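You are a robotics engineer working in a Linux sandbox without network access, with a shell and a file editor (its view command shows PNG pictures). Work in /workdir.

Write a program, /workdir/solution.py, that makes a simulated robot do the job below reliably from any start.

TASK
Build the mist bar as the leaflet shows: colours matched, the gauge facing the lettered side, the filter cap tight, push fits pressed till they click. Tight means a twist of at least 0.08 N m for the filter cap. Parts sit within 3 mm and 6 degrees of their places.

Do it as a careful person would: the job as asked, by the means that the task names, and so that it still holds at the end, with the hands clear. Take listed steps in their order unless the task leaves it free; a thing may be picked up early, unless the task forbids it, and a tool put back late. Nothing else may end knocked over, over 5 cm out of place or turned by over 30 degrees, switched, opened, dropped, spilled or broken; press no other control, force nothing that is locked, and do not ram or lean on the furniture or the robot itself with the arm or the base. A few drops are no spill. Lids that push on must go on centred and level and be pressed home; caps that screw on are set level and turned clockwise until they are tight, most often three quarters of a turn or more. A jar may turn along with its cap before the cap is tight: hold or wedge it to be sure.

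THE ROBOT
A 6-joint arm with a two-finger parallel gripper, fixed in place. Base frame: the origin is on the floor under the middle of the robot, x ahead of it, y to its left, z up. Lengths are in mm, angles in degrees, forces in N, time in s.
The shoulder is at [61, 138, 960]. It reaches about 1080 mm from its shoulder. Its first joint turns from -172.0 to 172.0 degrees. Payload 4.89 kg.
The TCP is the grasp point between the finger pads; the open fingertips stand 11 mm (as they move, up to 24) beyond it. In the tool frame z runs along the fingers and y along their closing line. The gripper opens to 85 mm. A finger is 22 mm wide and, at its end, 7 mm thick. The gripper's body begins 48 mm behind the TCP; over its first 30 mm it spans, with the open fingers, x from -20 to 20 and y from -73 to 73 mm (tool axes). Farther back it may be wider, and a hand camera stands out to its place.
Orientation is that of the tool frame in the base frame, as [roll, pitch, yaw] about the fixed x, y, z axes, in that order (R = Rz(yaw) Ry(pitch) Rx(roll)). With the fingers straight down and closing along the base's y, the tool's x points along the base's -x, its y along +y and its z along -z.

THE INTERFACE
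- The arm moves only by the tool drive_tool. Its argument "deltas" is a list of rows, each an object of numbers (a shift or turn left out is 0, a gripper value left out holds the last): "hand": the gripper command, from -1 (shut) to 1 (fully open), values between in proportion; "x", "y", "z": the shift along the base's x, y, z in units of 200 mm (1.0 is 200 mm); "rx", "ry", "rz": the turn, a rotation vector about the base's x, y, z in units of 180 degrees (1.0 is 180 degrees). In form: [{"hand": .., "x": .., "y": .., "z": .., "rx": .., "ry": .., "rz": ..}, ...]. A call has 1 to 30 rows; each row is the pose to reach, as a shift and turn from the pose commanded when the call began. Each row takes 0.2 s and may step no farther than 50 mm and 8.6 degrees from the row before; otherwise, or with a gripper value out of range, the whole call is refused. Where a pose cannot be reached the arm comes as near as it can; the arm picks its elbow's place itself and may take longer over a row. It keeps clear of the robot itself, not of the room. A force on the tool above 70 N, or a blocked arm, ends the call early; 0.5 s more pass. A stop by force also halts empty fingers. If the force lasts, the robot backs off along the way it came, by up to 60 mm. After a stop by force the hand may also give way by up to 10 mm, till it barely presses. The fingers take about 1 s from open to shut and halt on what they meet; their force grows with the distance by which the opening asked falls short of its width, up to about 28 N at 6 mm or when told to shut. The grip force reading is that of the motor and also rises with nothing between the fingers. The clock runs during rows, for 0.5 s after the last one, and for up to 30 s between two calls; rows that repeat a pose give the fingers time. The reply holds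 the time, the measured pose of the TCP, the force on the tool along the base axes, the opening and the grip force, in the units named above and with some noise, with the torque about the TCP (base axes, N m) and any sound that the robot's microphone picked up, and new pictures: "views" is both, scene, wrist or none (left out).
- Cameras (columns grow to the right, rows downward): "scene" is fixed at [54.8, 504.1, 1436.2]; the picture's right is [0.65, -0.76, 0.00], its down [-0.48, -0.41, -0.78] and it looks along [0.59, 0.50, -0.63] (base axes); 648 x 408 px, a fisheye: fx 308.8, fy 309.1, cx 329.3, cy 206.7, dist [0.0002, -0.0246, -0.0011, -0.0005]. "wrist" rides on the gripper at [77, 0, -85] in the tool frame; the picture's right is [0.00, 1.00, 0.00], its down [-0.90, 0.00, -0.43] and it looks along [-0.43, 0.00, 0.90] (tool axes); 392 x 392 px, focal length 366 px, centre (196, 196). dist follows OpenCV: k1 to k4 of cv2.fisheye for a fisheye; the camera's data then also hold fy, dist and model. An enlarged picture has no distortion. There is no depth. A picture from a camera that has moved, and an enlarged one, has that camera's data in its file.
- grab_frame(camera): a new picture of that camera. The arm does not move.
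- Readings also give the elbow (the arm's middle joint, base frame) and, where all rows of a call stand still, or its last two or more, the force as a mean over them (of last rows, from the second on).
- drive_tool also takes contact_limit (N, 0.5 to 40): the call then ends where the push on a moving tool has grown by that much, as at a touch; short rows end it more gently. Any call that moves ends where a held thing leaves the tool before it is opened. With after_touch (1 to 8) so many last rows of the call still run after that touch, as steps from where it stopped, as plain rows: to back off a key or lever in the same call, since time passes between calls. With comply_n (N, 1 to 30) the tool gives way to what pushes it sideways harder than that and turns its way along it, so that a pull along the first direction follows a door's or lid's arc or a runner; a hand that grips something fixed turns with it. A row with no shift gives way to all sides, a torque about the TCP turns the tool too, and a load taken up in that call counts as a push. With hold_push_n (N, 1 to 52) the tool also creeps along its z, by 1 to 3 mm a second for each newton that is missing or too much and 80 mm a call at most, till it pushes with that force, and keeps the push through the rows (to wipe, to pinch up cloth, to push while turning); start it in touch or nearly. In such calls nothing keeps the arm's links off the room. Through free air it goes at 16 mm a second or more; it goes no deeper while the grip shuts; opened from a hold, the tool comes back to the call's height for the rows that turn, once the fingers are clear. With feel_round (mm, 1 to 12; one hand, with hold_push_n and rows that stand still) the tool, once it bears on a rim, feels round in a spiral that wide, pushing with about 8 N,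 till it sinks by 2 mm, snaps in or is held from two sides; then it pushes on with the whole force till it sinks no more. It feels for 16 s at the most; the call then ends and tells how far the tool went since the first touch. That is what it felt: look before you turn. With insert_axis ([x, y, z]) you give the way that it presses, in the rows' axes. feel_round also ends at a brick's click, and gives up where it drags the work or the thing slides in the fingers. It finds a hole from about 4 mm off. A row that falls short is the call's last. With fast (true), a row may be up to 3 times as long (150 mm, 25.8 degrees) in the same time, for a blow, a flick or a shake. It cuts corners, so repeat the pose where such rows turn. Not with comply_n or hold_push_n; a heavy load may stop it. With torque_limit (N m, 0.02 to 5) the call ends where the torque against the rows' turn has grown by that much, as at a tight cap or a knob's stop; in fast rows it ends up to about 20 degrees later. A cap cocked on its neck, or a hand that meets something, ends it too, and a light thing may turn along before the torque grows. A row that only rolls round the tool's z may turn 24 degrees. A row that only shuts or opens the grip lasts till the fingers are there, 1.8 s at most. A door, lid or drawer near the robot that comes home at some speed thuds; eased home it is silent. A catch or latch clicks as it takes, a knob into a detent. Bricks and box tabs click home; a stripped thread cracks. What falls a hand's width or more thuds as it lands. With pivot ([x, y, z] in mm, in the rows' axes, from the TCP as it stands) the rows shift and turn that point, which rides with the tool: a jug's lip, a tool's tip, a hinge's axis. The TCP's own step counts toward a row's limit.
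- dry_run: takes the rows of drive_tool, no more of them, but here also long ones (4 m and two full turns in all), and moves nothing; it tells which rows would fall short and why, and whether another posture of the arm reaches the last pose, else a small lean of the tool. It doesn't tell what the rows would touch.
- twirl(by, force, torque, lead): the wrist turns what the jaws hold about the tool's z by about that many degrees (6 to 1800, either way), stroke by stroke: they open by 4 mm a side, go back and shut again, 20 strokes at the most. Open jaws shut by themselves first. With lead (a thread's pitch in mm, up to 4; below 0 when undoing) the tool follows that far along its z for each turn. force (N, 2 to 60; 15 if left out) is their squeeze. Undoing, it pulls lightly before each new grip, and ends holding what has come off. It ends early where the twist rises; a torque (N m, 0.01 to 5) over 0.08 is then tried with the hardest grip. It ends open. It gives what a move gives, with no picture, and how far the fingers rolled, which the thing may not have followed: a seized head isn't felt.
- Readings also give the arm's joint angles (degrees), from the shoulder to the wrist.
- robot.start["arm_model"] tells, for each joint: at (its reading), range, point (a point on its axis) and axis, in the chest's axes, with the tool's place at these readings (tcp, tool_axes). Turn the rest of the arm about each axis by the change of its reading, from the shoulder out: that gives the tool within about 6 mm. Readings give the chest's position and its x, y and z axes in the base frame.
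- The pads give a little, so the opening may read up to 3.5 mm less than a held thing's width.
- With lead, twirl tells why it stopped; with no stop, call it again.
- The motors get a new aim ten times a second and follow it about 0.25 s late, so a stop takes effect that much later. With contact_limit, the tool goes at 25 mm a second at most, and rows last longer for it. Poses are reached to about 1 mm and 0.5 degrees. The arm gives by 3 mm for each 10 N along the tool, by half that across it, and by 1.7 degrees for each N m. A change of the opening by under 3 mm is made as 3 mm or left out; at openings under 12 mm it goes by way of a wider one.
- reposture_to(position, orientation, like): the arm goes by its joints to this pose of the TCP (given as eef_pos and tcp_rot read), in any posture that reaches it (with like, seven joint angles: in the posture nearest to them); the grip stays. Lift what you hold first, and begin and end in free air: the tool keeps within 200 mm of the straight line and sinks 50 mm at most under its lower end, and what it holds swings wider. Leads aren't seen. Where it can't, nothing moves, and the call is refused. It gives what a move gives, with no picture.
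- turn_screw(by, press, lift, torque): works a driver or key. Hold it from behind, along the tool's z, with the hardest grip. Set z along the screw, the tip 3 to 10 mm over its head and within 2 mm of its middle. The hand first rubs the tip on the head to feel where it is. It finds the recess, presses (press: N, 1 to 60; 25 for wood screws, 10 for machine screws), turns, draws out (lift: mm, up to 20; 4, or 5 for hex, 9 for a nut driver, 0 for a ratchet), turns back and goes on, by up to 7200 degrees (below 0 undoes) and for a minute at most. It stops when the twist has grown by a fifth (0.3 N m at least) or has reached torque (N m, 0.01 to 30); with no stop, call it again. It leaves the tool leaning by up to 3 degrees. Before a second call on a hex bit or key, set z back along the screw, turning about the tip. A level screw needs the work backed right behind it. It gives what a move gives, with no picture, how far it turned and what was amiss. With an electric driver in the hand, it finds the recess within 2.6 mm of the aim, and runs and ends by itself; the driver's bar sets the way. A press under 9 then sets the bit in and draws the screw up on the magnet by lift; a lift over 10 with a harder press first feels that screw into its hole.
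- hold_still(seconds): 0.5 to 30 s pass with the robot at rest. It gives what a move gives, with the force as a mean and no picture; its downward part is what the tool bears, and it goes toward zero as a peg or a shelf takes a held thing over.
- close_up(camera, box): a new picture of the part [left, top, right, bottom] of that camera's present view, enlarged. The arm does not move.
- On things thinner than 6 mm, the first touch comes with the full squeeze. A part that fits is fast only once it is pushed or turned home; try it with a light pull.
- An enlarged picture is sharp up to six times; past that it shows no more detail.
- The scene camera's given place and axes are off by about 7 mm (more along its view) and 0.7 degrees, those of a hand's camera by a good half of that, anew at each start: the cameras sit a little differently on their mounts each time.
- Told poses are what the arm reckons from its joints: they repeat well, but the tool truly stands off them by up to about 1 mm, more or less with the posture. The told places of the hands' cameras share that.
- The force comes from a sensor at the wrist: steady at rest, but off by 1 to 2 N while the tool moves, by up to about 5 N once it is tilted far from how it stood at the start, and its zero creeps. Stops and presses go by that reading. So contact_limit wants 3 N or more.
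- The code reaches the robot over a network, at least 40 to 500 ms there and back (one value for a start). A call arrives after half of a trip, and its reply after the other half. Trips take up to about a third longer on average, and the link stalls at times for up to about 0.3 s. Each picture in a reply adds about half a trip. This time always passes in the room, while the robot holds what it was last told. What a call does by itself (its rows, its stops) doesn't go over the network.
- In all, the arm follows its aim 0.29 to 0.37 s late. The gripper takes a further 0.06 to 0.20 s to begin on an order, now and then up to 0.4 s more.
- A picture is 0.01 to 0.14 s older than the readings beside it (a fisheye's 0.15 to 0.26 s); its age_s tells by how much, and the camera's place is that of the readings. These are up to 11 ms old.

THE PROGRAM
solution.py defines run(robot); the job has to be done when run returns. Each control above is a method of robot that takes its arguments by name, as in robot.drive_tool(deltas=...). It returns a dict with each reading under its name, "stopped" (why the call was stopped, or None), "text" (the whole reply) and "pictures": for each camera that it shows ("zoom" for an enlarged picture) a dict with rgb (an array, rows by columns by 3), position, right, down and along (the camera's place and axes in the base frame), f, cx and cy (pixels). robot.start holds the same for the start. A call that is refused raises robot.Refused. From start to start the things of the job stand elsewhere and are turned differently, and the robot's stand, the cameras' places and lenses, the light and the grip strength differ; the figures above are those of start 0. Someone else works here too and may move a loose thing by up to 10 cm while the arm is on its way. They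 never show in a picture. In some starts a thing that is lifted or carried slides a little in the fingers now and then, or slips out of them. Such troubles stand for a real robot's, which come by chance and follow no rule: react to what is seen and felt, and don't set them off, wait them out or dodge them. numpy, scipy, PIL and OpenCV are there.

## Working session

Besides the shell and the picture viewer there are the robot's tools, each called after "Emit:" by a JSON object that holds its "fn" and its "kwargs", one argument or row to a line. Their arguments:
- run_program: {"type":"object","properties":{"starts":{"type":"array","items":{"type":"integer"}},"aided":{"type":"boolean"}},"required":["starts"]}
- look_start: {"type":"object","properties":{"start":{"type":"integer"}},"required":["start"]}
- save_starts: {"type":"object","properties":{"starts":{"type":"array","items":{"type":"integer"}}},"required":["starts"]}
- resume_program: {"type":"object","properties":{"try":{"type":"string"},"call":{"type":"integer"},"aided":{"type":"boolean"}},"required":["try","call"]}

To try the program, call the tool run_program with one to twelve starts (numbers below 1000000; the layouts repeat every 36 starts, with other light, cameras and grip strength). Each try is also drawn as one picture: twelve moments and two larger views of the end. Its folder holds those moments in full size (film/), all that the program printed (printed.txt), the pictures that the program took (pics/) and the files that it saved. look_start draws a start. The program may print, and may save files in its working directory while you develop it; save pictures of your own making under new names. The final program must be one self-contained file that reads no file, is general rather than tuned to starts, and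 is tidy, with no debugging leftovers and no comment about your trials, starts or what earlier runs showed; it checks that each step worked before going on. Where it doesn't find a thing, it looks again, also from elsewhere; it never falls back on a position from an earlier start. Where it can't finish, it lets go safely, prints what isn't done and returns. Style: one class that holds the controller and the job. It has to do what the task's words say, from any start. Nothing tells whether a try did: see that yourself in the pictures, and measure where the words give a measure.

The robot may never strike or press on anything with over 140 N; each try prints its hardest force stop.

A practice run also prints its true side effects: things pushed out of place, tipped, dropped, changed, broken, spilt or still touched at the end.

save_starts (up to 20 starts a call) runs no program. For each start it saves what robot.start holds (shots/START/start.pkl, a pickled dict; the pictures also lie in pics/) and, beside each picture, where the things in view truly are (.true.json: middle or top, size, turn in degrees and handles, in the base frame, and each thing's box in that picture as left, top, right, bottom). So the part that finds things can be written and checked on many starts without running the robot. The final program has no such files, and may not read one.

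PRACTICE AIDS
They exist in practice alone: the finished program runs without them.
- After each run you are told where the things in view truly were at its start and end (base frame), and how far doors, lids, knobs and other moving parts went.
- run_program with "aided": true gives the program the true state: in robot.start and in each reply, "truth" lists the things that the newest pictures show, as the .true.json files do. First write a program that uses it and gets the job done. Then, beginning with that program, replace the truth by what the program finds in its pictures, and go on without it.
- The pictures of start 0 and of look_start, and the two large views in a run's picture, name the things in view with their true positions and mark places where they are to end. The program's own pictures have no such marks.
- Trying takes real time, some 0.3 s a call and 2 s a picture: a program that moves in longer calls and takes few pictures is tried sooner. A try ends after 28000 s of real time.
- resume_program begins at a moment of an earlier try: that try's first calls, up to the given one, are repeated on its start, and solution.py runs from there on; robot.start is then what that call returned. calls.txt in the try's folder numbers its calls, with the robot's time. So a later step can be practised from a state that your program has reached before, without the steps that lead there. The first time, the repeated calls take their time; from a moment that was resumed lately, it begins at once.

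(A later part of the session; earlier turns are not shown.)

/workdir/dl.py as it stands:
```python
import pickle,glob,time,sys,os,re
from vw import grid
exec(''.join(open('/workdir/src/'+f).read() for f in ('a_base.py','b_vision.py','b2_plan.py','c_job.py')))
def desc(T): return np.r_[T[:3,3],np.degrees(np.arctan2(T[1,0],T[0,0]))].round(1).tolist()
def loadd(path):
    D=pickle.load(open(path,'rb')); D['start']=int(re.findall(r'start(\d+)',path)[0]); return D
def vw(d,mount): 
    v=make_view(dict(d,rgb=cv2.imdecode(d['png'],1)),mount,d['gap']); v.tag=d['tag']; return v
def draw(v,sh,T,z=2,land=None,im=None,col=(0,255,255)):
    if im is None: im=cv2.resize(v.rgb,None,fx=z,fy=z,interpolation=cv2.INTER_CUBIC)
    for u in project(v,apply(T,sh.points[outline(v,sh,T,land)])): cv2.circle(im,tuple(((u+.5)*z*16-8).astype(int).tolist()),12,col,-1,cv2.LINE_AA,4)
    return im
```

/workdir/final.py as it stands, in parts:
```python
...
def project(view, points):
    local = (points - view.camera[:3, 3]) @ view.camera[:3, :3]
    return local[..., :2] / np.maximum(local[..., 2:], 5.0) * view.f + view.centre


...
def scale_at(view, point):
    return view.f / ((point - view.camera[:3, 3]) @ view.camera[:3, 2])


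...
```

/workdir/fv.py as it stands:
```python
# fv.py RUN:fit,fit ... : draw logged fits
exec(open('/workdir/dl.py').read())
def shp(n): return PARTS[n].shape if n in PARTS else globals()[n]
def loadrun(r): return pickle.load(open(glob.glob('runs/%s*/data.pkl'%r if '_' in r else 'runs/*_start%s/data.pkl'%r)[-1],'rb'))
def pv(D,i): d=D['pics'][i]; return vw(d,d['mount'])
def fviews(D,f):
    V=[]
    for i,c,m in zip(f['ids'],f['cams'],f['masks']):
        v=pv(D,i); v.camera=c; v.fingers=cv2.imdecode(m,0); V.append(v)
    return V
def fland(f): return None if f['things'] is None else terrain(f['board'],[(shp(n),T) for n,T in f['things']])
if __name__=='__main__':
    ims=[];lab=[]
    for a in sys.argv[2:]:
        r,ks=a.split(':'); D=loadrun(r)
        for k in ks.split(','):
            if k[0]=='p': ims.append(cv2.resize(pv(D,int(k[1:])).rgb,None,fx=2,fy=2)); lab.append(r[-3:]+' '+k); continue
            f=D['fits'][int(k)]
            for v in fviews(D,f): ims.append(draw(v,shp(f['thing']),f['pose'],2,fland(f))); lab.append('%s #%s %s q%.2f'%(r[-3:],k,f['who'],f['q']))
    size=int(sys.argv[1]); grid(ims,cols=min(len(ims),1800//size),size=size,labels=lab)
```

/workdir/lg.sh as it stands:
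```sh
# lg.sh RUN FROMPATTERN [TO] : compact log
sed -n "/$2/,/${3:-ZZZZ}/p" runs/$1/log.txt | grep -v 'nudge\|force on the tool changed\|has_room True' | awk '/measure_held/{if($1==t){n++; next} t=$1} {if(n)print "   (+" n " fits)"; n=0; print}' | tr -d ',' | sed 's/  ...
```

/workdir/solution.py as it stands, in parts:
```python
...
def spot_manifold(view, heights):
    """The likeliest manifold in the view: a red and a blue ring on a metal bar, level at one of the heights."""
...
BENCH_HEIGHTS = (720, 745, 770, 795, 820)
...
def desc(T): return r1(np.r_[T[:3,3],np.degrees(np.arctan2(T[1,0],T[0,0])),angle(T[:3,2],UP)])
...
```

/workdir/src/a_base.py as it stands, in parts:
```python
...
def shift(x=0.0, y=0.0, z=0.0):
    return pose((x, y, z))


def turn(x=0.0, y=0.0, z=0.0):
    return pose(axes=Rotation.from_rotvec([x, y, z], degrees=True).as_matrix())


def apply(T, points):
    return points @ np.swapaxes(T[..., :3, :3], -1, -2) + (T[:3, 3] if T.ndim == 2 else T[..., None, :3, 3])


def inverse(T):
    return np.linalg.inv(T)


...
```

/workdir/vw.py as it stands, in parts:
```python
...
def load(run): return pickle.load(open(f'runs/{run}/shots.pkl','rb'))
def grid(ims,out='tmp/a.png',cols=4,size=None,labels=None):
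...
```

```bash
cd /workdir && sh lg.sh 015_start187 'add red nozzle' | head -50;  echo; sh lg.sh 015_start186 'add blue nozzle' | head -70
```

```text
 839.1 [313] add red nozzle True
 839.1 [313] plan yellow nozzle tilt 51>38 w19 cost2.3/8.7 open 3535 final
 851.3 fit#49 pick red nozzle q0.02 s122 d [-1.0 1.5 0] rot [0 0 0.2]
 851.3 [316] pick yellow nozzle False
 937.1 [355] search yellow nozzle False
 937.1 [355] add yellow nozzle False
 939.6 end cpu 104

1094.4 [375] add blue nozzle True
1094.4 [375] plan gauge tilt 29>59 w40 cost1.8/13.9 open 5656 port
1108.8 fit#158 pick gauge q0.89 s204 d [-0.2 -0.1 -0.1] rot [0 0 -0.1]
1112.9 [379] lower (0 'F' [0.1 0.9 -0.5] 'gap' 56.4)
1117.4 [381] pick gauge True
1126.5 fit#159 measure_held gauge q0.85 s184 d [-0.8 -1.4 2.9] rot [0.1 1.7 0.3]
1126.5 fit#160 track_manifold q0.67 s387 d [0.2 0.5 -0.2] rot [0 0 -0.2]
1132.3 [388] lower (11.5 'F' [-0.1 0 -0.1] 'gap' 40.0)
1147.8 [398] ease_in 0.2
1151.1 [400] insert gauge True
1151.1 [400] fit_in gauge True
1156.6 [402] carry gauge (True 'left at' [124.7 0.6 19.5])
1156.6 [402] plan gauge tilt 0>0 w18 cost1.4/5.8 open 3434 final
1164.9 fit#161 pick gauge q0.77 s146 d [-0.3 0.2 0] rot [0 0 0]
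1169.8 [406] lower (0.5 'F' [0.9 -1.5 0.8] 'gap' 34.4)
1174.1 [408] pick gauge True
1183.8 fit#162 measure_held gauge q0.20 s99 d [0.4 -0.3 0.9] rot [-0.9 -0.3 -0.2]
 (+45 fits)
1183.8 fit#208 track_manifold q0.71 s210 d [-0.2 -0.7 -0.1] rot [0 0 0.2]
1188.6 fit#209 measure_held gauge q0.72 s108 d [-0.3 0.4 0.7] rot [-1.1 -0.3 -0.4]
1193.6 [417] lower (12.3 'F' [0 -1.0 1.3] 'gap' 18.0)
1196.7 [419] ease_in 12.2
1196.7 call 420 drive_tool FEEL the tool went since the first touch: [-3.2 3.9 -5.7]
1219.5 [423] ease_in 5.0
1224.2 [426] ease_in -1.7
1225.7 [427] insert gauge True
1225.7 [427] fit_in gauge True
1229.0 [429] carry gauge (True 'left at' [120.5 0.3 10.9])
1243.8 fit#210 track_manifold q0.65 s647 d [0 -0.2 0.1] rot [0 0 0.1]
1243.8 fit#211 seen_at_seat gauge q0.65 s317 d [1.8 -0.6 -9.4] rot [0.3 0.5 4.0]
1243.8 fit#212 seen_at_seat gauge q0.65 s317 d [1.8 -0.6 -15.3] rot [0.5 0.7 3.9]
1243.8 [434] seen_at_seat gauge False
1243.8 [434] plan gauge tilt 0>0 w18 cost1.4/5.6 open 3434 final
1250.1 fit#213 pick gauge q0.84 s146 d [-0.2 0 0] rot [0 0 0.1]
1254.8 [438] lower (0.2 'F' [0.7 -1.1 1.5] 'gap' 34.4)
1259.3 [440] pick gauge True
1261.5 fit#214 measure_held gauge q0.54 s80 d [-1.1 -0.4 1.2] rot [-0.3 -1.6 -0.9]
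 (+45 fits)
1261.5 fit#260 track_manifold q0.79 s251 d [-0.1 0.2 -0.2] rot [0 0 -0.1]
1269.4 [446] lower (0.5 'F' [0.4 -0.4 0.2] 'gap' 18.0)
1270.9 [447] ease_in -0.7
1274.0 [449] ease_in -0.2
1274.0 [449] insert gauge True
1274.0 [449] fit_in gauge True
1277.7 [451] carry gauge (True 'left at' [125.1 0.5 12.3])
1292.3 fit#261 track_manifold q0.65 s647 d [0.1 0 0] rot [0 0 0.1]
1292.3 fit#262 seen_at_seat gauge q0.63 s316 d [-0.6 0 -9.3] rot [0.3 0.4 -0.6]
1292.3 fit#263 seen_at_seat gauge q0.16 s344 d [0.2 0.4 -4.8] rot [-4.3 7.1 5.4]
1292.3 [456] seen_at_seat gauge False
1292.3 [456] plan gauge tilt 0>0 w18 cost1.4/5.5 open 3434 final
1301.3 fit#264 pick gauge q0.61 s125 d [-0.5 -0.3 0] rot [0 0 1.1]
1306.1 [460] lower (0.6 'F' [0.6 -0.1 0.9] 'gap' 34.4)
1310.6 [462] pick gauge True
1312.8 fit#265 measure_held gauge q0.61 s87 d [-1.6 0.1 0.3] rot [-0.1 -1.9 -0.1]
1312.8 fit#266 track_manifold q0.77 s260 d [-0.1 0 -0.2] rot [0 0 -0.1]
1318.9 [468] lower (0 'F' [0 0.3 0.1] 'gap' 18.0)
1318.9 [468] ease_in 0
1323.5 [471] ease_in -0.3
1323.5 [471] insert gauge True
1323.5 [471] fit_in gauge True
1327.2 [473] carry gauge (True 'left at' [125.0 0.1 12.3])
1340.6 fit#267 track_manifold q0.64 s647 d [0.2 0 0.2] rot [0 0 0.1]
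1340.6 fit#268 seen_at_seat gauge q0.57 s316 d [0.1 -0.5 -9.4] rot [0.1 0.3 -0.6]
1340.6 fit#269 seen_at_seat gauge q0.57 s316 d [-0.1 -0.3 -15.4] rot [1.2 1.4 -0.7]
1340.6 [478] seen_at_seat gauge False
1340.6 [478] plan gauge tilt 15>14 w18 cost1.4/5.7 open 3434 final
1348.1 fit#270 pick gauge q0.94 s146 d [-0.4 -0.2 0] rot [0 0 0]
1353.8 [482] lower (0.3 'F' [0.4 -0.3 0.9] 'gap' 34.4)
1358.3 [484] pick gauge True
1360.5 fit#271 measure_held gauge q0.57 s78 d [0.6 0.2 3.9] rot [-0.1 -1.9 -0.1]
```

```bash
cd /workdir && python fv.py 440 015_start181:40,87,136 015_start186:161,162,209,211,262
```

```text
(no output)
```

View /workdir/tmp/a.png

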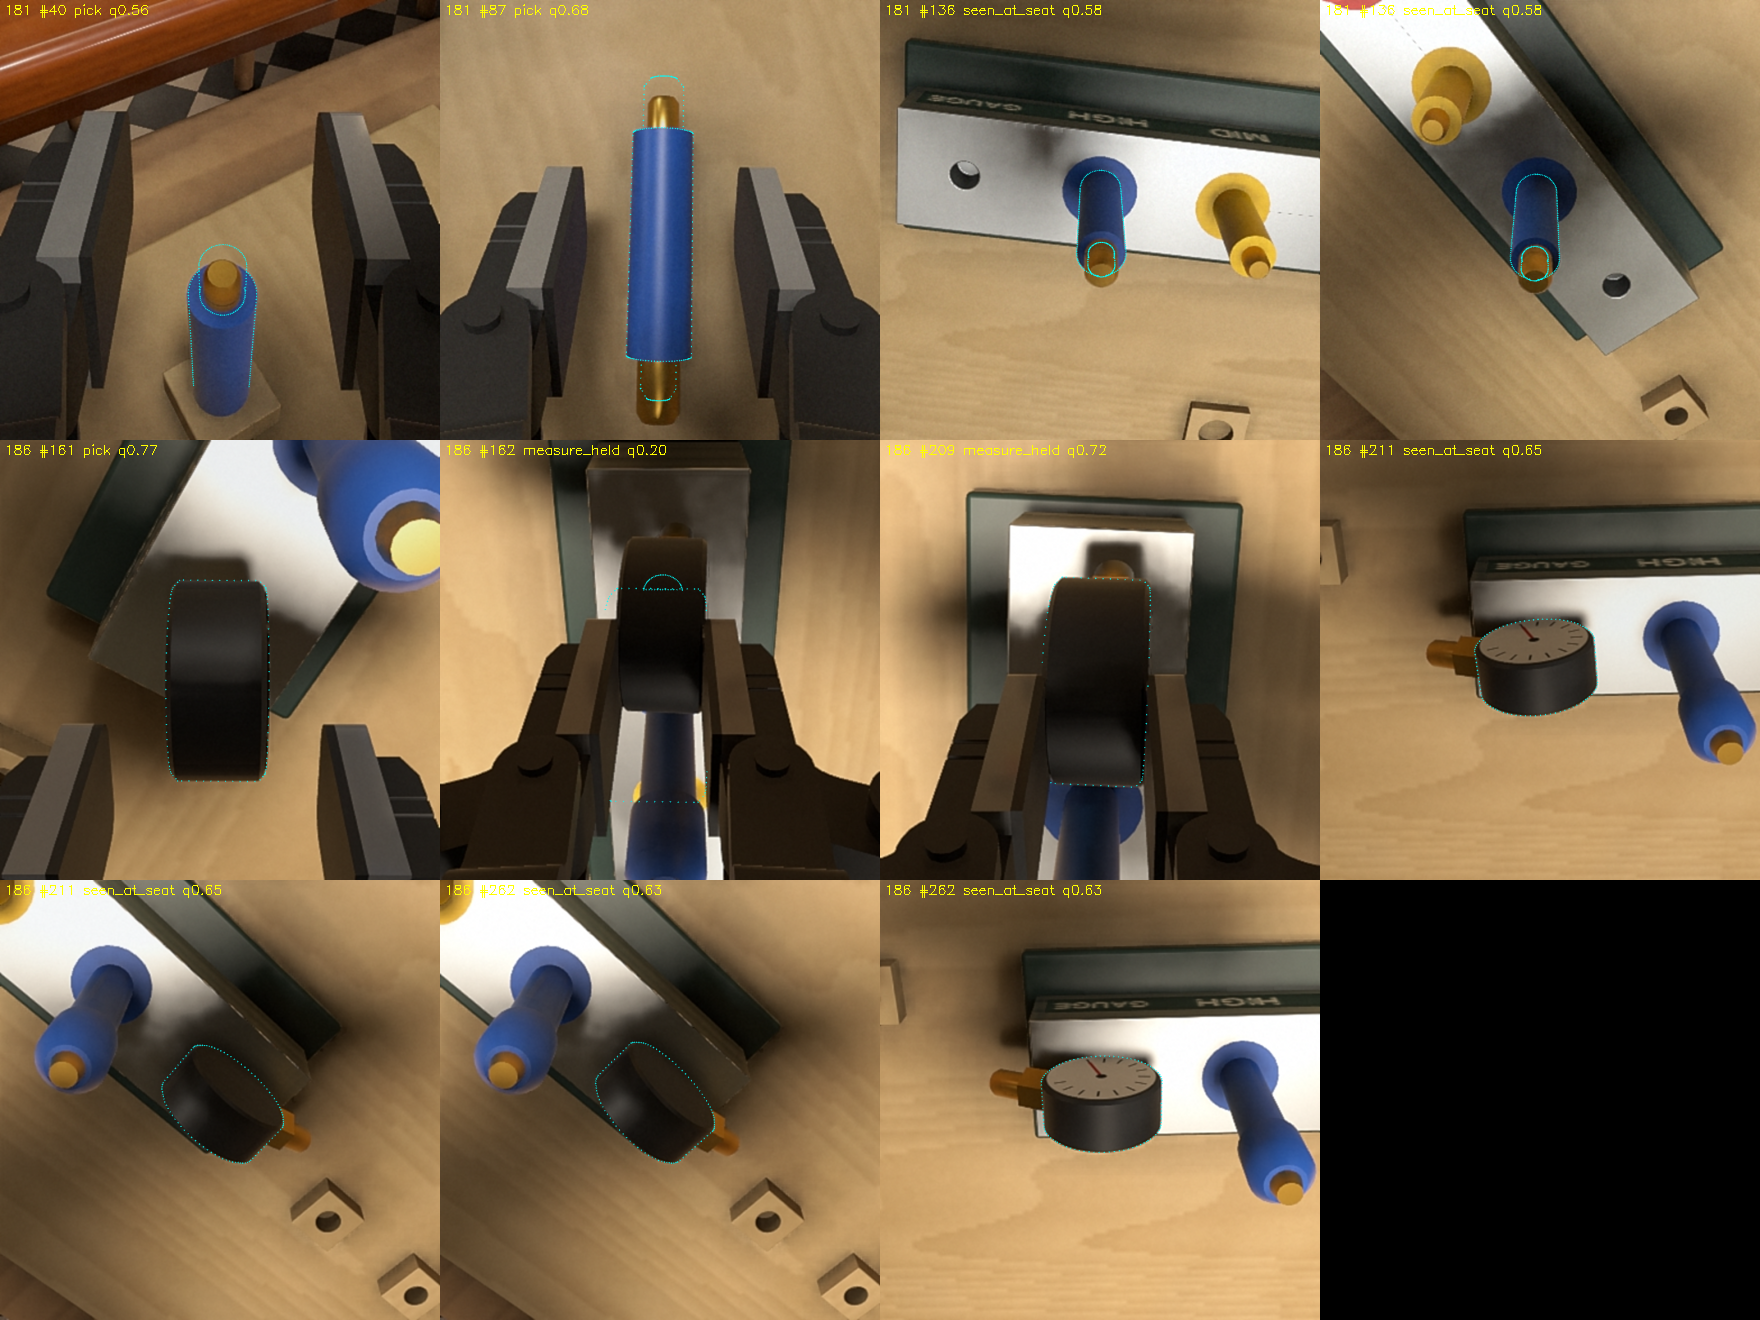

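```bash
cd /workdir && stat -c '%y %n' runs/015_start198/{solution.py,log.txt} runs/015_start187/{solution.py,log.txt}  runs/015_start186/log.txt| cut -c12-19,36-; ls runs/015_start198 runs/015_start198/pics | head -20 | tr '\n' ' '; free -m; cat > tmp/f183.py <<'E'
exec(open('/workdir/fv.py').read().split("if __name__")[0])
D=loadrun('015_start183'); ims=[];lab=[]
for i in range(8):
    v=pv(D,i); s=spot_manifold(v,BENCH_HEIGHTS); print(i,round(s.score,2),desc(s.pose)); ims.append(v.rgb); lab.append(str(i))
grid(ims,cols=4,size=440,labels=lab)
E
python tmp/f183.py; grep -n 'yellow nozzle' runs/015_start187/log.txt | cut -c1-150 | head
```

```text
10:25:43 runs/015_start198/solution.py
10:29:17 runs/015_start198/log.txt
10:24:49 runs/015_start187/solution.py
10:51:32 runs/015_start187/log.txt
11:12:43 runs/015_start186/log.txt
runs/015_start198: calls.txt film film.png log.txt pics printed.txt solution.py  runs/015_start198/pics: 000_scene.json 000_scene.png 000_wrist.json 000_wrist.png 003_wrist.json 003_wrist.png 006_wrist.json 006_wrist.png 008_wrist.json 008_wrist.png                total        used        free      shared  buff/cache   available
Mem:            3984         328        3294          13         587        3656
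Swap:              0           0           0
0 0.31 [640.9, 637.2, 720.0, 138.0]
1 0.25 [935.2, 596.0, 745.0, -144.0]
2 0.31 [581.0, 687.6, 720.0, -42.0]
3 0.46 [989.5, -525.8, 770.0, 153.0]
4 0.4 [-169.8, 674.6, 795.0, 135.0]
5 0.45 [956.4, -244.1, 795.0, -165.0]
6 0.39 [-357.7, 634.4, 820.0, 135.0]
7 0.24 [238.0, -901.0, 795.0, -87.0]
15: 177.1   rec yellow nozzle q0.85 c0.94 m871 [752.8, 297.3, 741.8] tilt 88 pics [26, 27]
23: 239.9   rec yellow nozzle q0.30 c0.63 m298 [819.6, 407.0, 766.5] tilt 71 pics [34, 35]
248: 839.1 [313] plan yellow nozzle tilt 51>38 w19 cost2.3/8.7 open 35,35 final
250: 851.3 [316] pick yellow nozzle False
251: 937.1 [355] search yellow nozzle False
252: 937.1 [355] add yellow nozzle False
```

View /workdir/tmp/a.png

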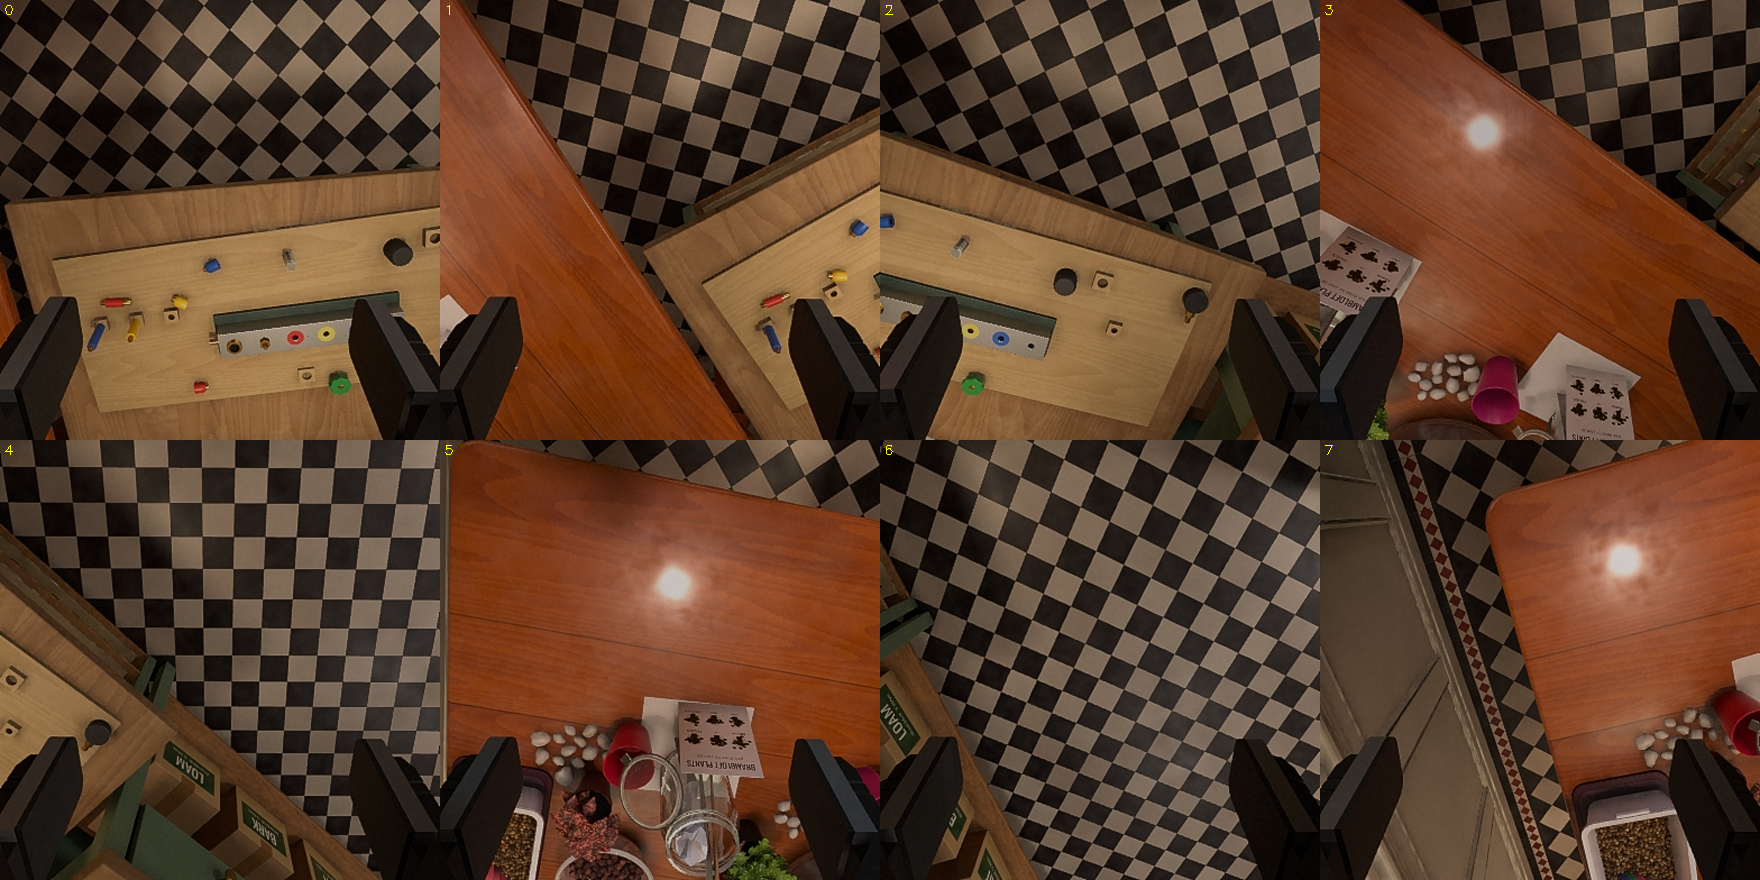

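View /workdir/runs/015_start187/film.png

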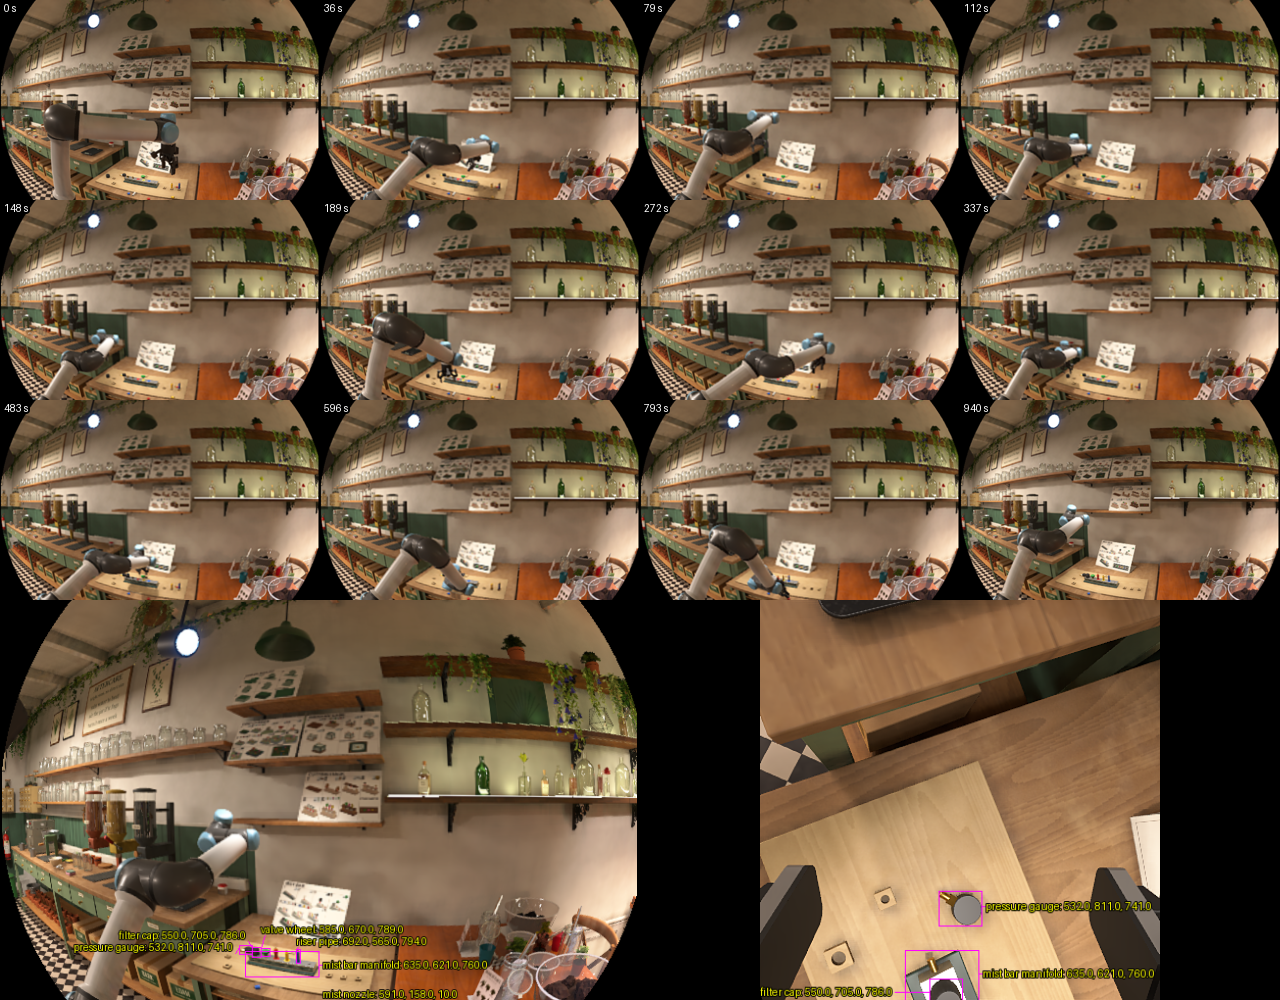

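```bash
cd /workdir && sh lg.sh 015_start187 'add valve' 'add red nozzle' | grep -v 'track_man\|seen_at\|fit_in\|ease_in' | cut -c1-120; cat > tmp/where.py <<'E'
# where.py RUN x y z : crops of all pictures that show a point
exec(open('/workdir/fv.py').read().split("if __name__")[0])
D=loadrun(sys.argv[1]); p=np.array(list(map(float,sys.argv[2:5]))); t0=float(sys.argv[5]); ims=[];lab=[]
for i in range(len(D['pics'])):
    v=pv(D,i)
    if v.tag<t0 or scale_at(v,p)<0: continue
    u=project(v,p); r=max(45*scale_at(v,p),20)
    if (u>0).all() and (u<392).all():
        ims.append(cv2.resize(cv2.getRectSubPix(v.rgb,(int(2*r),)*2,tuple(map(float,u))),(220,220))); lab.append('p%d t%.0f'%(i,v.tag))
grid(ims[:24],cols=8,size=220,labels=lab[:24])
E
python tmp/where.py 015_start187 752.8 297.3 741.8 170
```

```text
 535.9 [177] add valve wheel True
 535.9 [177] plan red riser tilt 0>0 w15 cost3.2/19.2 open 3131 halt [700.2 395.3 739.8 33.1 90.0]
 552.0 fit#22 pick red riser q0.92 s171 d [-1.3 -0.4 0] rot [0 0 -0.1]
 555.4 [182] lower (0.3 'F' [-0.6 0.9 0] 'gap' 31.3)
 559.5 [184] pick red riser True
 568.8 fit#23 measure_held red riser q0.79 s133 d [-0.5 0.6 1.2] rot [0 -1.1 0.2]
 573.6 [190] lower (2.0 'F' [-0.5 1.6 0.6] 'gap' 14.7)
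 573.6 [190] lay_down True
 576.6 [192] carry red riser (True 'left at' [186.7 -93.4 -31.4])
 576.6 [192] plan red riser tilt 37>52 w15 cost2.9/9.4 open 3131 final
 581.6 fit#24 pick red riser q0.91 s169 d [-0.2 -1.6 0] rot [0 0 -0.3]
 585.0 [196] lower (-0.4 'F' [-0.6 1.6 0.2] 'gap' 30.4)
 589.1 [198] pick red riser True
 594.5 fit#25 measure_held red riser q0.90 s120 d [-0.9 0.9 0.3] rot [0.4 -0.5 -0.5]
 599.6 [204] lower (1.0 'F' [-0.4 0.9 2.8] 'gap' 14.7)
 605.0 call 209 drive_tool heard: snap F [-1.8 -2.4 18.3] gap 14.7
 609.1 [211] insert red riser True
 612.6 [213] carry red riser (True 'left at' [-25.0 0.4 11.3])
 626.1 [218] add red riser True
 626.1 [218] plan yellow riser tilt 0>0 w15 cost1.5/5.5 open 3131 final
 634.7 fit#30 pick yellow riser q0.92 s167 d [0.2 0.1 0] rot [0 0 0]
 638.7 [222] lower (-0.2 'F' [0.7 4.3 -2.4] 'gap' 31.5)
 642.8 [224] pick yellow riser True
 647.0 fit#31 measure_held yellow riser q0.80 s122 d [0.3 -0.3 -0.1] rot [0.3 -0.1 0]
 652.0 [230] lower (1.5 'F' [-0.3 0 0] 'gap' 14.7)
 657.4 call 235 drive_tool heard: snap F [0 -0.8 14.4] gap 14.7
 661.5 [237] insert yellow riser True
 664.9 [239] carry yellow riser (True 'left at' [25.3 0 17.8])
 676.7 [244] add yellow riser True
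 676.7 [244] plan blue riser tilt 45>45 w15 cost2.8/18.3 open 3131 halt [665.9 430.6 739.8 123.4 90.0]
 697.0 fit#36 pick blue riser q0.39 s191 d [-0.5 1.2 0] rot [0 0 -1.7]
 697.0 [246] pick blue riser False
 715.6 rec blue riser q0.92 c0.31 m531 [860.7 365.0 770.0] tilt 0 pics [69 70]
 715.6 rec blue nozzle q0.24 c0.39 m188 [858.7 365.7 766.7] tilt 178 pics [69 70]
 715.6 [253] search blue riser True
 715.6 [253] plan blue riser tilt 14>14 w15 cost1.6/6.1 open 3131 final
 726.3 fit#37 pick blue riser q0.92 s193 d [0 0 0] rot [0 0 0.8]
 730.4 [257] lower (-0.2 'F' [-1.4 0 0] 'gap' 31.3)
 734.5 [259] pick blue riser True
 738.7 fit#38 measure_held blue riser q0.62 s134 d [0.6 0 1.4] rot [-0.5 2.9 -0.1]
 743.3 [265] lower (13.2 'F' [-0.1 0.5 1.4] 'gap' 14.7)
 746.0 call 268 drive_tool 64.7 0 35.0 90.8 84.3 34.5]|elbow: [384.9 204.9 1142.0]|joints allow a turn about the tool's 
 761.7 call 276 drive_tool heard: snap F [1.9 1.9 14.4] gap 14.7
 767.2 [279] insert blue riser True
 770.5 [281] carry blue riser (True 'left at' [73.5 -0.8 22.7])
 783.6 [286] add blue riser True
 783.6 [286] plan red nozzle tilt 38>52 w19 cost2.5/8.9 open 3535 final
 791.5 fit#43 pick red nozzle q0.95 s130 d [0.2 0.3 0] rot [0 0 0.4]
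 794.9 [290] lower (-0.3 'F' [1.8 -3.6 1.3] 'gap' 34.9)
 799.0 [292] pick red nozzle True
 805.9 fit#44 measure_held red nozzle q0.85 s103 d [-1.0 0.8 0.6] rot [-0.1 -0.8 -0.1]
 810.5 [298] lower (6.0 'F' [-0.1 0 1.4] 'gap' 18.9)
 817.4 call 304 drive_tool heard: snap F [2.9 -2.3 10.9] gap 18.9
 821.5 [306] insert red nozzle True
 824.8 [308] carry red nozzle (True 'left at' [-24.8 0 40.8])
 839.1 [313] add red nozzle True
```

View /workdir/tmp/a.png

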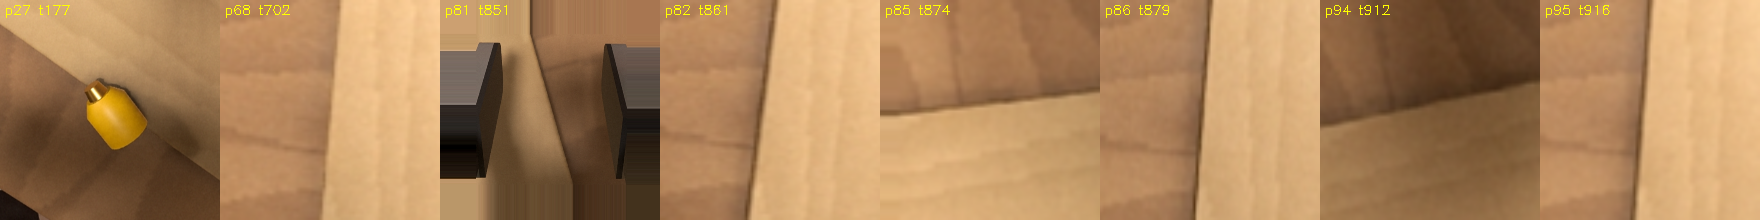

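```bash
cd /workdir && grep -n 'heard' runs/015_start187/log.txt | cut -c1-140 | head -5; grep -c . runs/015_start187/calls.txt; grep -h 'heard' runs/015_*/log.txt | sed 's/.*heard: //; s/ F .*//; s/|.*//' | sort | uniq -c; grep -n 'thud' runs/015_*/log.txt | cut -c1-150; ls runs/015_start187/film | head -30 | tr '\n' ' '
```

```text
40: 304.8     call 104 drive_tool heard: thud F [0.0, -4.1, 1.2] gap 15.5
42: 306.2     call 105 drive_tool heard: thud F [0.3, -4.4, 1.6] gap 15.5
100: 513.1     call 166 drive_tool heard: snap F [-1.6, -4.3, 25.7] gap 37.6
139: 605.0     call 209 drive_tool heard: snap F [-1.8, -2.4, 18.3] gap 14.7
166: 657.4     call 235 drive_tool heard: snap F [0.0, -0.8, 14.4] gap 14.7
356
     64 snap
      2 thud
runs/015_start187/log.txt:40: 304.8     call 104 drive_tool heard: thud F [0.0, -4.1, 1.2] gap 15.5
runs/015_start187/log.txt:42: 306.2     call 105 drive_tool heard: thud F [0.3, -4.4, 1.6] gap 15.5
00_0s.png 01_36s.png 02_79s.png 03_112s.png 04_148s.png 05_189s.png 06_272s.png 07_337s.png 08_483s.png 09_596s.png 10_793s.png 11_940s.png 
```

```bash
cd /workdir && sed -n '24,46p' runs/015_start187/log.txt | cut -c1-150; cat > tmp/edge.py <<'E'
import json,numpy as np,glob
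exec(open('src/a_base.py').read())
# parts near the board's edge in the 36 layouts
for s in range(36):
    a=json.load(open(f'shots/{s}/pics/000_scene.true.json'))['things']
    b=[t for t in a if 'board' in t['name']]
    if not b: continue
    B=shift(*b[0]['centre'])@turn(z=b[0]['yaw']); o=[]
    for t in a:
        p=apply(inverse(B),np.array(t['centre'],float)); d=min(390-abs(p[0]),160-abs(p[1]))
        if abs(d)<12: o.append('%s d%.0f z%.0f t%d'%(t['name'],d,p[2],t['tilt']))
    print(s,o)
E
python tmp/edge.py
```

```text
 256.2   rec filter cartridge q0.78 c0.74 m923 [523.3, 486.1, 728.2] tilt 90 pics [36, 37]
 256.2   rec filter cap q0.13 c-0.17 m-29 [523.3, 488.0, 730.1] tilt 159 pics [36, 37]
 256.2   rec gauge q0.17 c0.03 m5 [521.3, 483.1, 744.4] tilt 164 pics [36, 37]
 274.5   rec blue riser q0.67 c0.16 m110 [860.7, 364.9, 768.6] tilt 179 pics [38, 39]
 274.5   rec blue nozzle q0.27 c0.24 m64 [859.0, 366.3, 762.1] tilt 179 pics [38, 39]
 274.5 [90] get_bearings (True, [])
 274.5 [90] plan filter cartridge tilt 44>45 w16 cost3.2/12.5 open 32,32 final
 286.6   fit#4 pick filter cartridge q0.93 shown 131 d [-0.0, 0.2, -0.0] rot [-0.0, 0.0, -0.1]
 290.0 [94] lower (0.3, 'F', [-1.1, 2.4, 0.2], 'gap', 31.5)
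 294.1 [96] pick filter cartridge True
 298.9   fit#5 measure_held filter cartridge q0.82 shown 90 d [-0.3, -0.1, 0.1] rot [-0.0, 1.7, 0.0]
 298.9   fit#6 track_manifold MANIFOLD_TOP q0.83 shown 363 d [-0.6, -0.3, 0.1] rot [0.0, 0.0, -0.1]
 298.9 [99] has_room True
 302.1     call 102 drive_tool stopped in row 4: the force on the tool changed by as much as was asked; the commanded pose now lies on the row's line,
 303.4 [102] lower (12.4, 'F', [-0.4, 0.0, -0.4], 'gap', 15.5)
 304.8 [103] nudge ('z', [535.5, 689.8, 817.5], 'F', [-0.4, -0.3, -0.1])
 304.8     call 104 drive_tool heard: thud F [0.0, -4.1, 1.2] gap 15.5
 306.2 [104] nudge ('z', [535.7, 689.9, 815.5], 'F', [-0.3, -0.3, -0.2])
 306.2     call 105 drive_tool heard: thud F [0.3, -4.4, 1.6] gap 15.5
 307.8 [105] nudge ('z', [535.9, 689.9, 813.4], 'F', [0.0, -0.6, 0.2])
 309.1 [106] nudge ('z', [535.5, 689.8, 811.4], 'F', [0.1, 0.0, 0.8])
 310.5 [107] nudge ('z', [535.8, 689.8, 809.3], 'F', [-0.1, -0.1, 0.2])
 311.9 [108] nudge ('z', [535.7, 690.1, 807.2], 'F', [0.0, 0.2, 0.5])
2 []
8 ['valve wheel d-10 z0 t5']
14 ['pressure gauge d-11 z5 t92']
15 ['filter cartridge d5 z22 t0']
22 []
23 ['valve wheel d-1 z11 t0']
24 ['filter cartridge d10 z22 t0']
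```

Emit:
{"fn": "run_program", "kwargs": {
  "starts": [187,7,43,79],
  "aided": true
}}

```text
start 187: the program ran to its end; ended at 517 s after 70 calls; force stops 0; side effects: none; picture: runs/016_start187/film.png
truly, at the start (base frame, mm): mist bar manifold middle [635.0, 621.0, 760.0], turned -44.0 degrees; filter cartridge middle [524.0, 486.0, 728.0], turned 136.0 degrees; riser pipe middle [870.0, 398.0, 739.0], turned -161.0 degrees; riser pipe middle [818.0, 407.0, 763.0], turned -44.0 degrees; mist nozzle middle [753.0, 297.0, 741.0], turned -86.0 degrees; riser pipe middle [861.0, 365.0, 769.0], turned -44.0 degrees; filter cap middle [387.0, 826.0, 747.0], turned -113.0 degrees; valve wheel middle [694.0, 700.0, 743.0], turned -105.0 degrees; pressure gauge middle [532.0, 811.0, 741.0], turned 82.0 degrees
truly, at the end (base frame, mm): mist bar manifold middle [635.0, 621.0, 760.0], turned -44.0 degrees; filter cartridge middle [524.0, 486.0, 728.0], turned 136.0 degrees; mist nozzle middle [597.0, 380.0, 729.0], turned 152.0 degrees; riser pipe middle [818.0, 407.0, 763.0], turned -44.0 degrees; mist nozzle middle [753.0, 297.0, 741.0], turned -86.0 degrees; riser pipe middle [861.0, 365.0, 769.0], turned -44.0 degrees; mist nozzle middle [484.0, 505.0, 729.0], turned 167.0 degrees; filter cap middle [387.0, 826.0, 747.0], turned -113.0 degrees; valve wheel middle [694.0, 700.0, 743.0], turned -105.0 degrees; pressure gauge middle [532.0, 811.0, 741.0], turned 82.0 degrees
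11 things

start 7: the program ran to its end; ended at 533 s after 70 calls; force stops 0; side effects: none; picture: runs/016_start7/film.png
truly, at the start (base frame, mm): mist bar manifold middle [635.0, 621.0, 760.0], turned -44.0 degrees; filter cartridge middle [524.0, 486.0, 728.0], turned 136.0 degrees; riser pipe middle [870.0, 398.0, 739.0], turned -162.0 degrees; mist nozzle middle [597.0, 380.0, 729.0], turned 152.0 degrees; riser pipe middle [818.0, 407.0, 763.0], turned -44.0 degrees; mist nozzle middle [753.0, 297.0, 741.0], turned -86.0 degrees; riser pipe middle [861.0, 365.0, 769.0], turned -44.0 degrees; mist nozzle middle [484.0, 505.0, 729.0], turned 167.0 degrees; filter cap middle [388.0, 826.0, 747.0], turned -113.0 degrees; valve wheel middle [695.0, 700.0, 743.0], turned -105.0 degrees; pressure gauge middle [532.0, 810.0, 741.0], turned 82.0 degrees
truly, at the end (base frame, mm): mist bar manifold middle [635.0, 621.0, 760.0], turned -44.0 degrees; filter cartridge middle [524.0, 486.0, 728.0], turned 136.0 degrees; riser pipe middle [870.0, 398.0, 739.0], turned -162.0 degrees; mist nozzle middle [597.0, 380.0, 729.0], turned 152.0 degrees; riser pipe middle [818.0, 407.0, 763.0], turned -44.0 degrees; mist nozzle middle [753.0, 297.0, 741.0], turned -86.0 degrees; riser pipe middle [861.0, 365.0, 769.0], turned -44.0 degrees; mist nozzle middle [484.0, 505.0, 729.0], turned 167.0 degrees; filter cap middle [388.0, 826.0, 747.0], turned -113.0 degrees; valve wheel middle [695.0, 700.0, 743.0], turned -105.0 degrees; pressure gauge middle [532.0, 810.0, 741.0], turned 82.0 degrees
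11 things

start 43: the program ran to its end; ended at 528 s after 70 calls; force stops 0; side effects: none; picture: runs/016_start43/film.png
truly, at the start (base frame, mm): mist bar manifold middle [635.0, 621.0, 760.0], turned -44.0 degrees; filter cartridge middle [524.0, 486.0, 728.0], turned 136.0 degrees; riser pipe middle [870.0, 398.0, 739.0], turned -161.0 degrees; mist nozzle middle [597.0, 380.0, 729.0], turned 152.0 degrees; riser pipe middle [818.0, 407.0, 763.0], turned -44.0 degrees; mist nozzle middle [753.0, 297.0, 741.0], turned -86.0 degrees; riser pipe middle [861.0, 365.0, 769.0], turned -44.0 degrees; mist nozzle middle [484.0, 505.0, 729.0], turned 167.0 degrees; filter cap middle [387.0, 826.0, 747.0], turned -113.0 degrees; valve wheel middle [694.0, 700.0, 743.0], turned -105.0 degrees; pressure gauge middle [532.0, 811.0, 741.0], turned 82.0 degrees
truly, at the end (base frame, mm): mist bar manifold middle [635.0, 621.0, 760.0], turned -44.0 degrees; filter cartridge middle [524.0, 486.0, 728.0], turned 136.0 degrees; riser pipe middle [870.0, 398.0, 739.0], turned -161.0 degrees; mist nozzle middle [597.0, 380.0, 729.0], turned 152.0 degrees; riser pipe middle [818.0, 407.0, 763.0], turned -44.0 degrees; mist nozzle middle [753.0, 297.0, 741.0], turned -86.0 degrees; riser pipe middle [861.0, 365.0, 769.0], turned -44.0 degrees; mist nozzle middle [484.0, 505.0, 729.0], turned 167.0 degrees; filter cap middle [387.0, 826.0, 747.0], turned -113.0 degrees; valve wheel middle [694.0, 700.0, 743.0], turned -105.0 degrees; pressure gauge middle [532.0, 811.0, 741.0], turned 82.0 degrees
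11 things

start 79: the program ran to its end; ended at 513 s after 70 calls; force stops 0; side effects: none; picture: runs/016_start79/film.png
truly, at the start (base frame, mm): mist bar manifold middle [635.0, 621.0, 760.0], turned -44.0 degrees; filter cartridge middle [524.0, 486.0, 728.0], turned 136.0 degrees; riser pipe middle [870.0, 398.0, 739.0], turned -161.0 degrees; mist nozzle middle [597.0, 380.0, 729.0], turned 152.0 degrees; riser pipe middle [818.0, 407.0, 763.0], turned -44.0 degrees; mist nozzle middle [753.0, 297.0, 741.0], turned -86.0 degrees; riser pipe middle [861.0, 365.0, 769.0], turned -44.0 degrees; mist nozzle middle [484.0, 505.0, 729.0], turned 167.0 degrees; filter cap middle [387.0, 826.0, 747.0], turned -113.0 degrees; valve wheel middle [694.0, 700.0, 743.0], turned -105.0 degrees; pressure gauge middle [532.0, 811.0, 741.0], turned 82.0 degrees; mist bar board middle [646.0, 624.0, 732.0], turned -44.0 degrees
truly, at the end (base frame, mm): mist bar manifold middle [635.0, 621.0, 760.0], turned -44.0 degrees; filter cartridge middle [524.0, 486.0, 728.0], turned 136.0 degrees; mist nozzle middle [597.0, 380.0, 729.0], turned 152.0 degrees; riser pipe middle [818.0, 407.0, 763.0], turned -44.0 degrees; riser pipe middle [861.0, 365.0, 769.0], turned -44.0 degrees; mist nozzle middle [484.0, 505.0, 729.0], turned 167.0 degrees; filter cap middle [387.0, 826.0, 747.0], turned -113.0 degrees; valve wheel middle [694.0, 700.0, 743.0], turned -105.0 degrees; pressure gauge middle [532.0, 811.0, 741.0], turned 82.0 degrees
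11 things
```

```bash
cd /workdir && sed -n '90,105p' runs/015_start187/calls.txt | tr '\n' ';'; cat > solution.py <<'E'
def run(robot):
    for k in range(14):
        r=robot.grab_frame(camera='scene'); T=r['truth']; T=T['things'] if isinstance(T,dict) else T
        c=robot.hold_still(seconds=0.7)
        print(c['clock'],[t['centre'] for t in T if 'nozzle' in t['name'] or 'board' in t['name']],[l for l in c['text'].splitlines() if 'heard' in l])
E
```

```text
90 274.6 s close_up;91 286.6 s drive_tool;92 286.7 s close_up;93 288.0 s drive_tool;94 290.0 s drive_tool;95 291.8 s drive_tool;96 294.1 s drive_tool;97 298.9 s drive_tool;98 299.0 s close_up;99 299.2 s grab_frame;100 300.8 s drive_tool;101 302.1 s drive_tool;102 303.4 s drive_tool;103 304.8 s drive_tool;104 306.2 s drive_tool;105 307.8 s drive_tool;
```

Emit:
{"fn": "resume_program", "kwargs": {
  "try": "015_start187",
  "call": 96,
  "aided": true
}}

```text
start 187: the program ran to its end; ended at 314 s after 28 calls; force stops 0; side effects: mister filter is still touched; picture: runs/017_start187/film.png
truly, at the start (base frame, mm): mist bar manifold middle [635.0, 621.0, 760.0], turned -44.0 degrees; filter cartridge middle [524.0, 486.0, 728.0], turned 136.0 degrees; riser pipe middle [870.0, 398.0, 739.0], turned -161.0 degrees; riser pipe middle [818.0, 407.0, 763.0], turned -44.0 degrees; mist nozzle middle [753.0, 297.0, 741.0], turned -86.0 degrees; riser pipe middle [861.0, 365.0, 769.0], turned -44.0 degrees; filter cap middle [387.0, 826.0, 747.0], turned -113.0 degrees; valve wheel middle [694.0, 700.0, 743.0], turned -105.0 degrees; pressure gauge middle [532.0, 811.0, 741.0], turned 82.0 degrees
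truly, at the end (base frame, mm): mist bar manifold middle [635.0, 621.0, 760.0], turned -44.0 degrees; filter cartridge middle [523.0, 487.0, 760.0], turned 136.0 degrees; riser pipe middle [818.0, 407.0, 763.0], turned -44.0 degrees; mist nozzle middle [753.0, 297.0, 741.0], turned -86.0 degrees; riser pipe middle [861.0, 365.0, 769.0], turned -44.0 degrees; mist nozzle middle [484.0, 505.0, 729.0], turned 167.0 degrees; filter cap middle [387.0, 826.0, 747.0], turned -113.0 degrees; pressure gauge middle [532.0, 811.0, 741.0], turned 82.0 degrees; mist bar board middle [646.0, 624.0, 732.0], turned -44.0 degrees; dish garden board middle [759.0, 724.0, 478.0], turned -45.0 degrees
truly, parts that move: saucers drawer slides from 0 (shut) to 270 (open) mm: 0 at the start, 0 to 0 on the way, 0 at the end
295.5 [[753.0, 297.0, 741.0], [646.0, 624.0, 732.0], [759.0, 724.0, 478.0]] []
297.0 [[753.0, 297.0, 741.0], [646.0, 624.0, 732.0], [759.0, 724.0, 478.0]] []
298.3 [[753.0, 297.0, 741.0], [646.0, 624.0, 732.0], [759.0, 724.0, 478.0]] []
299.7 [[753.0, 297.0, 741.0], [646.0, 624.0, 732.0], [759.0, 724.0, 478.0]] []
301.1 [[753.0, 297.0, 741.0], [646.0, 624.0, 732.0], [759.0, 724.0, 478.0]] []
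302.5 [[753.0, 297.0, 741.0], [646.0, 624.0, 732.0], [759.0, 724.0, 478.0]] []
303.9 [[753.0, 297.0, 741.0], [646.0, 624.0, 732.0], [759.0, 724.0, 478.0]] []
305.3 [[753.0, 297.0, 741.0], [646.0, 624.0, 732.0], [759.0, 724.0, 478.0]] []
306.7 [[753.0, 297.0, 741.0], [646.0, 624.0, 732.0], [759.0, 724.0, 478.0]] []
308.1 [[753.0, 297.0, 741.0], [646.0, 624.0, 732.0], [759.0, 724.0, 478.0]] []
309.5 [[753.0, 297.0, 741.0], [646.0, 624.0, 732.0], [759.0, 724.0, 478.0]] []
310.9 [[753.0, 297.0, 741.0], [646.0, 624.0, 732.0], [759.0, 724.0, 478.0]] []
312.2 [[753.0, 297.0, 741.0], [646.0, 624.0, 732.0], [759.0, 724.0, 478.0]] []
313.6 [[753.0, 297.0, 741.0], [646.0, 624.0, 732.0], [759.0, 724.0, 478.0]] []
```

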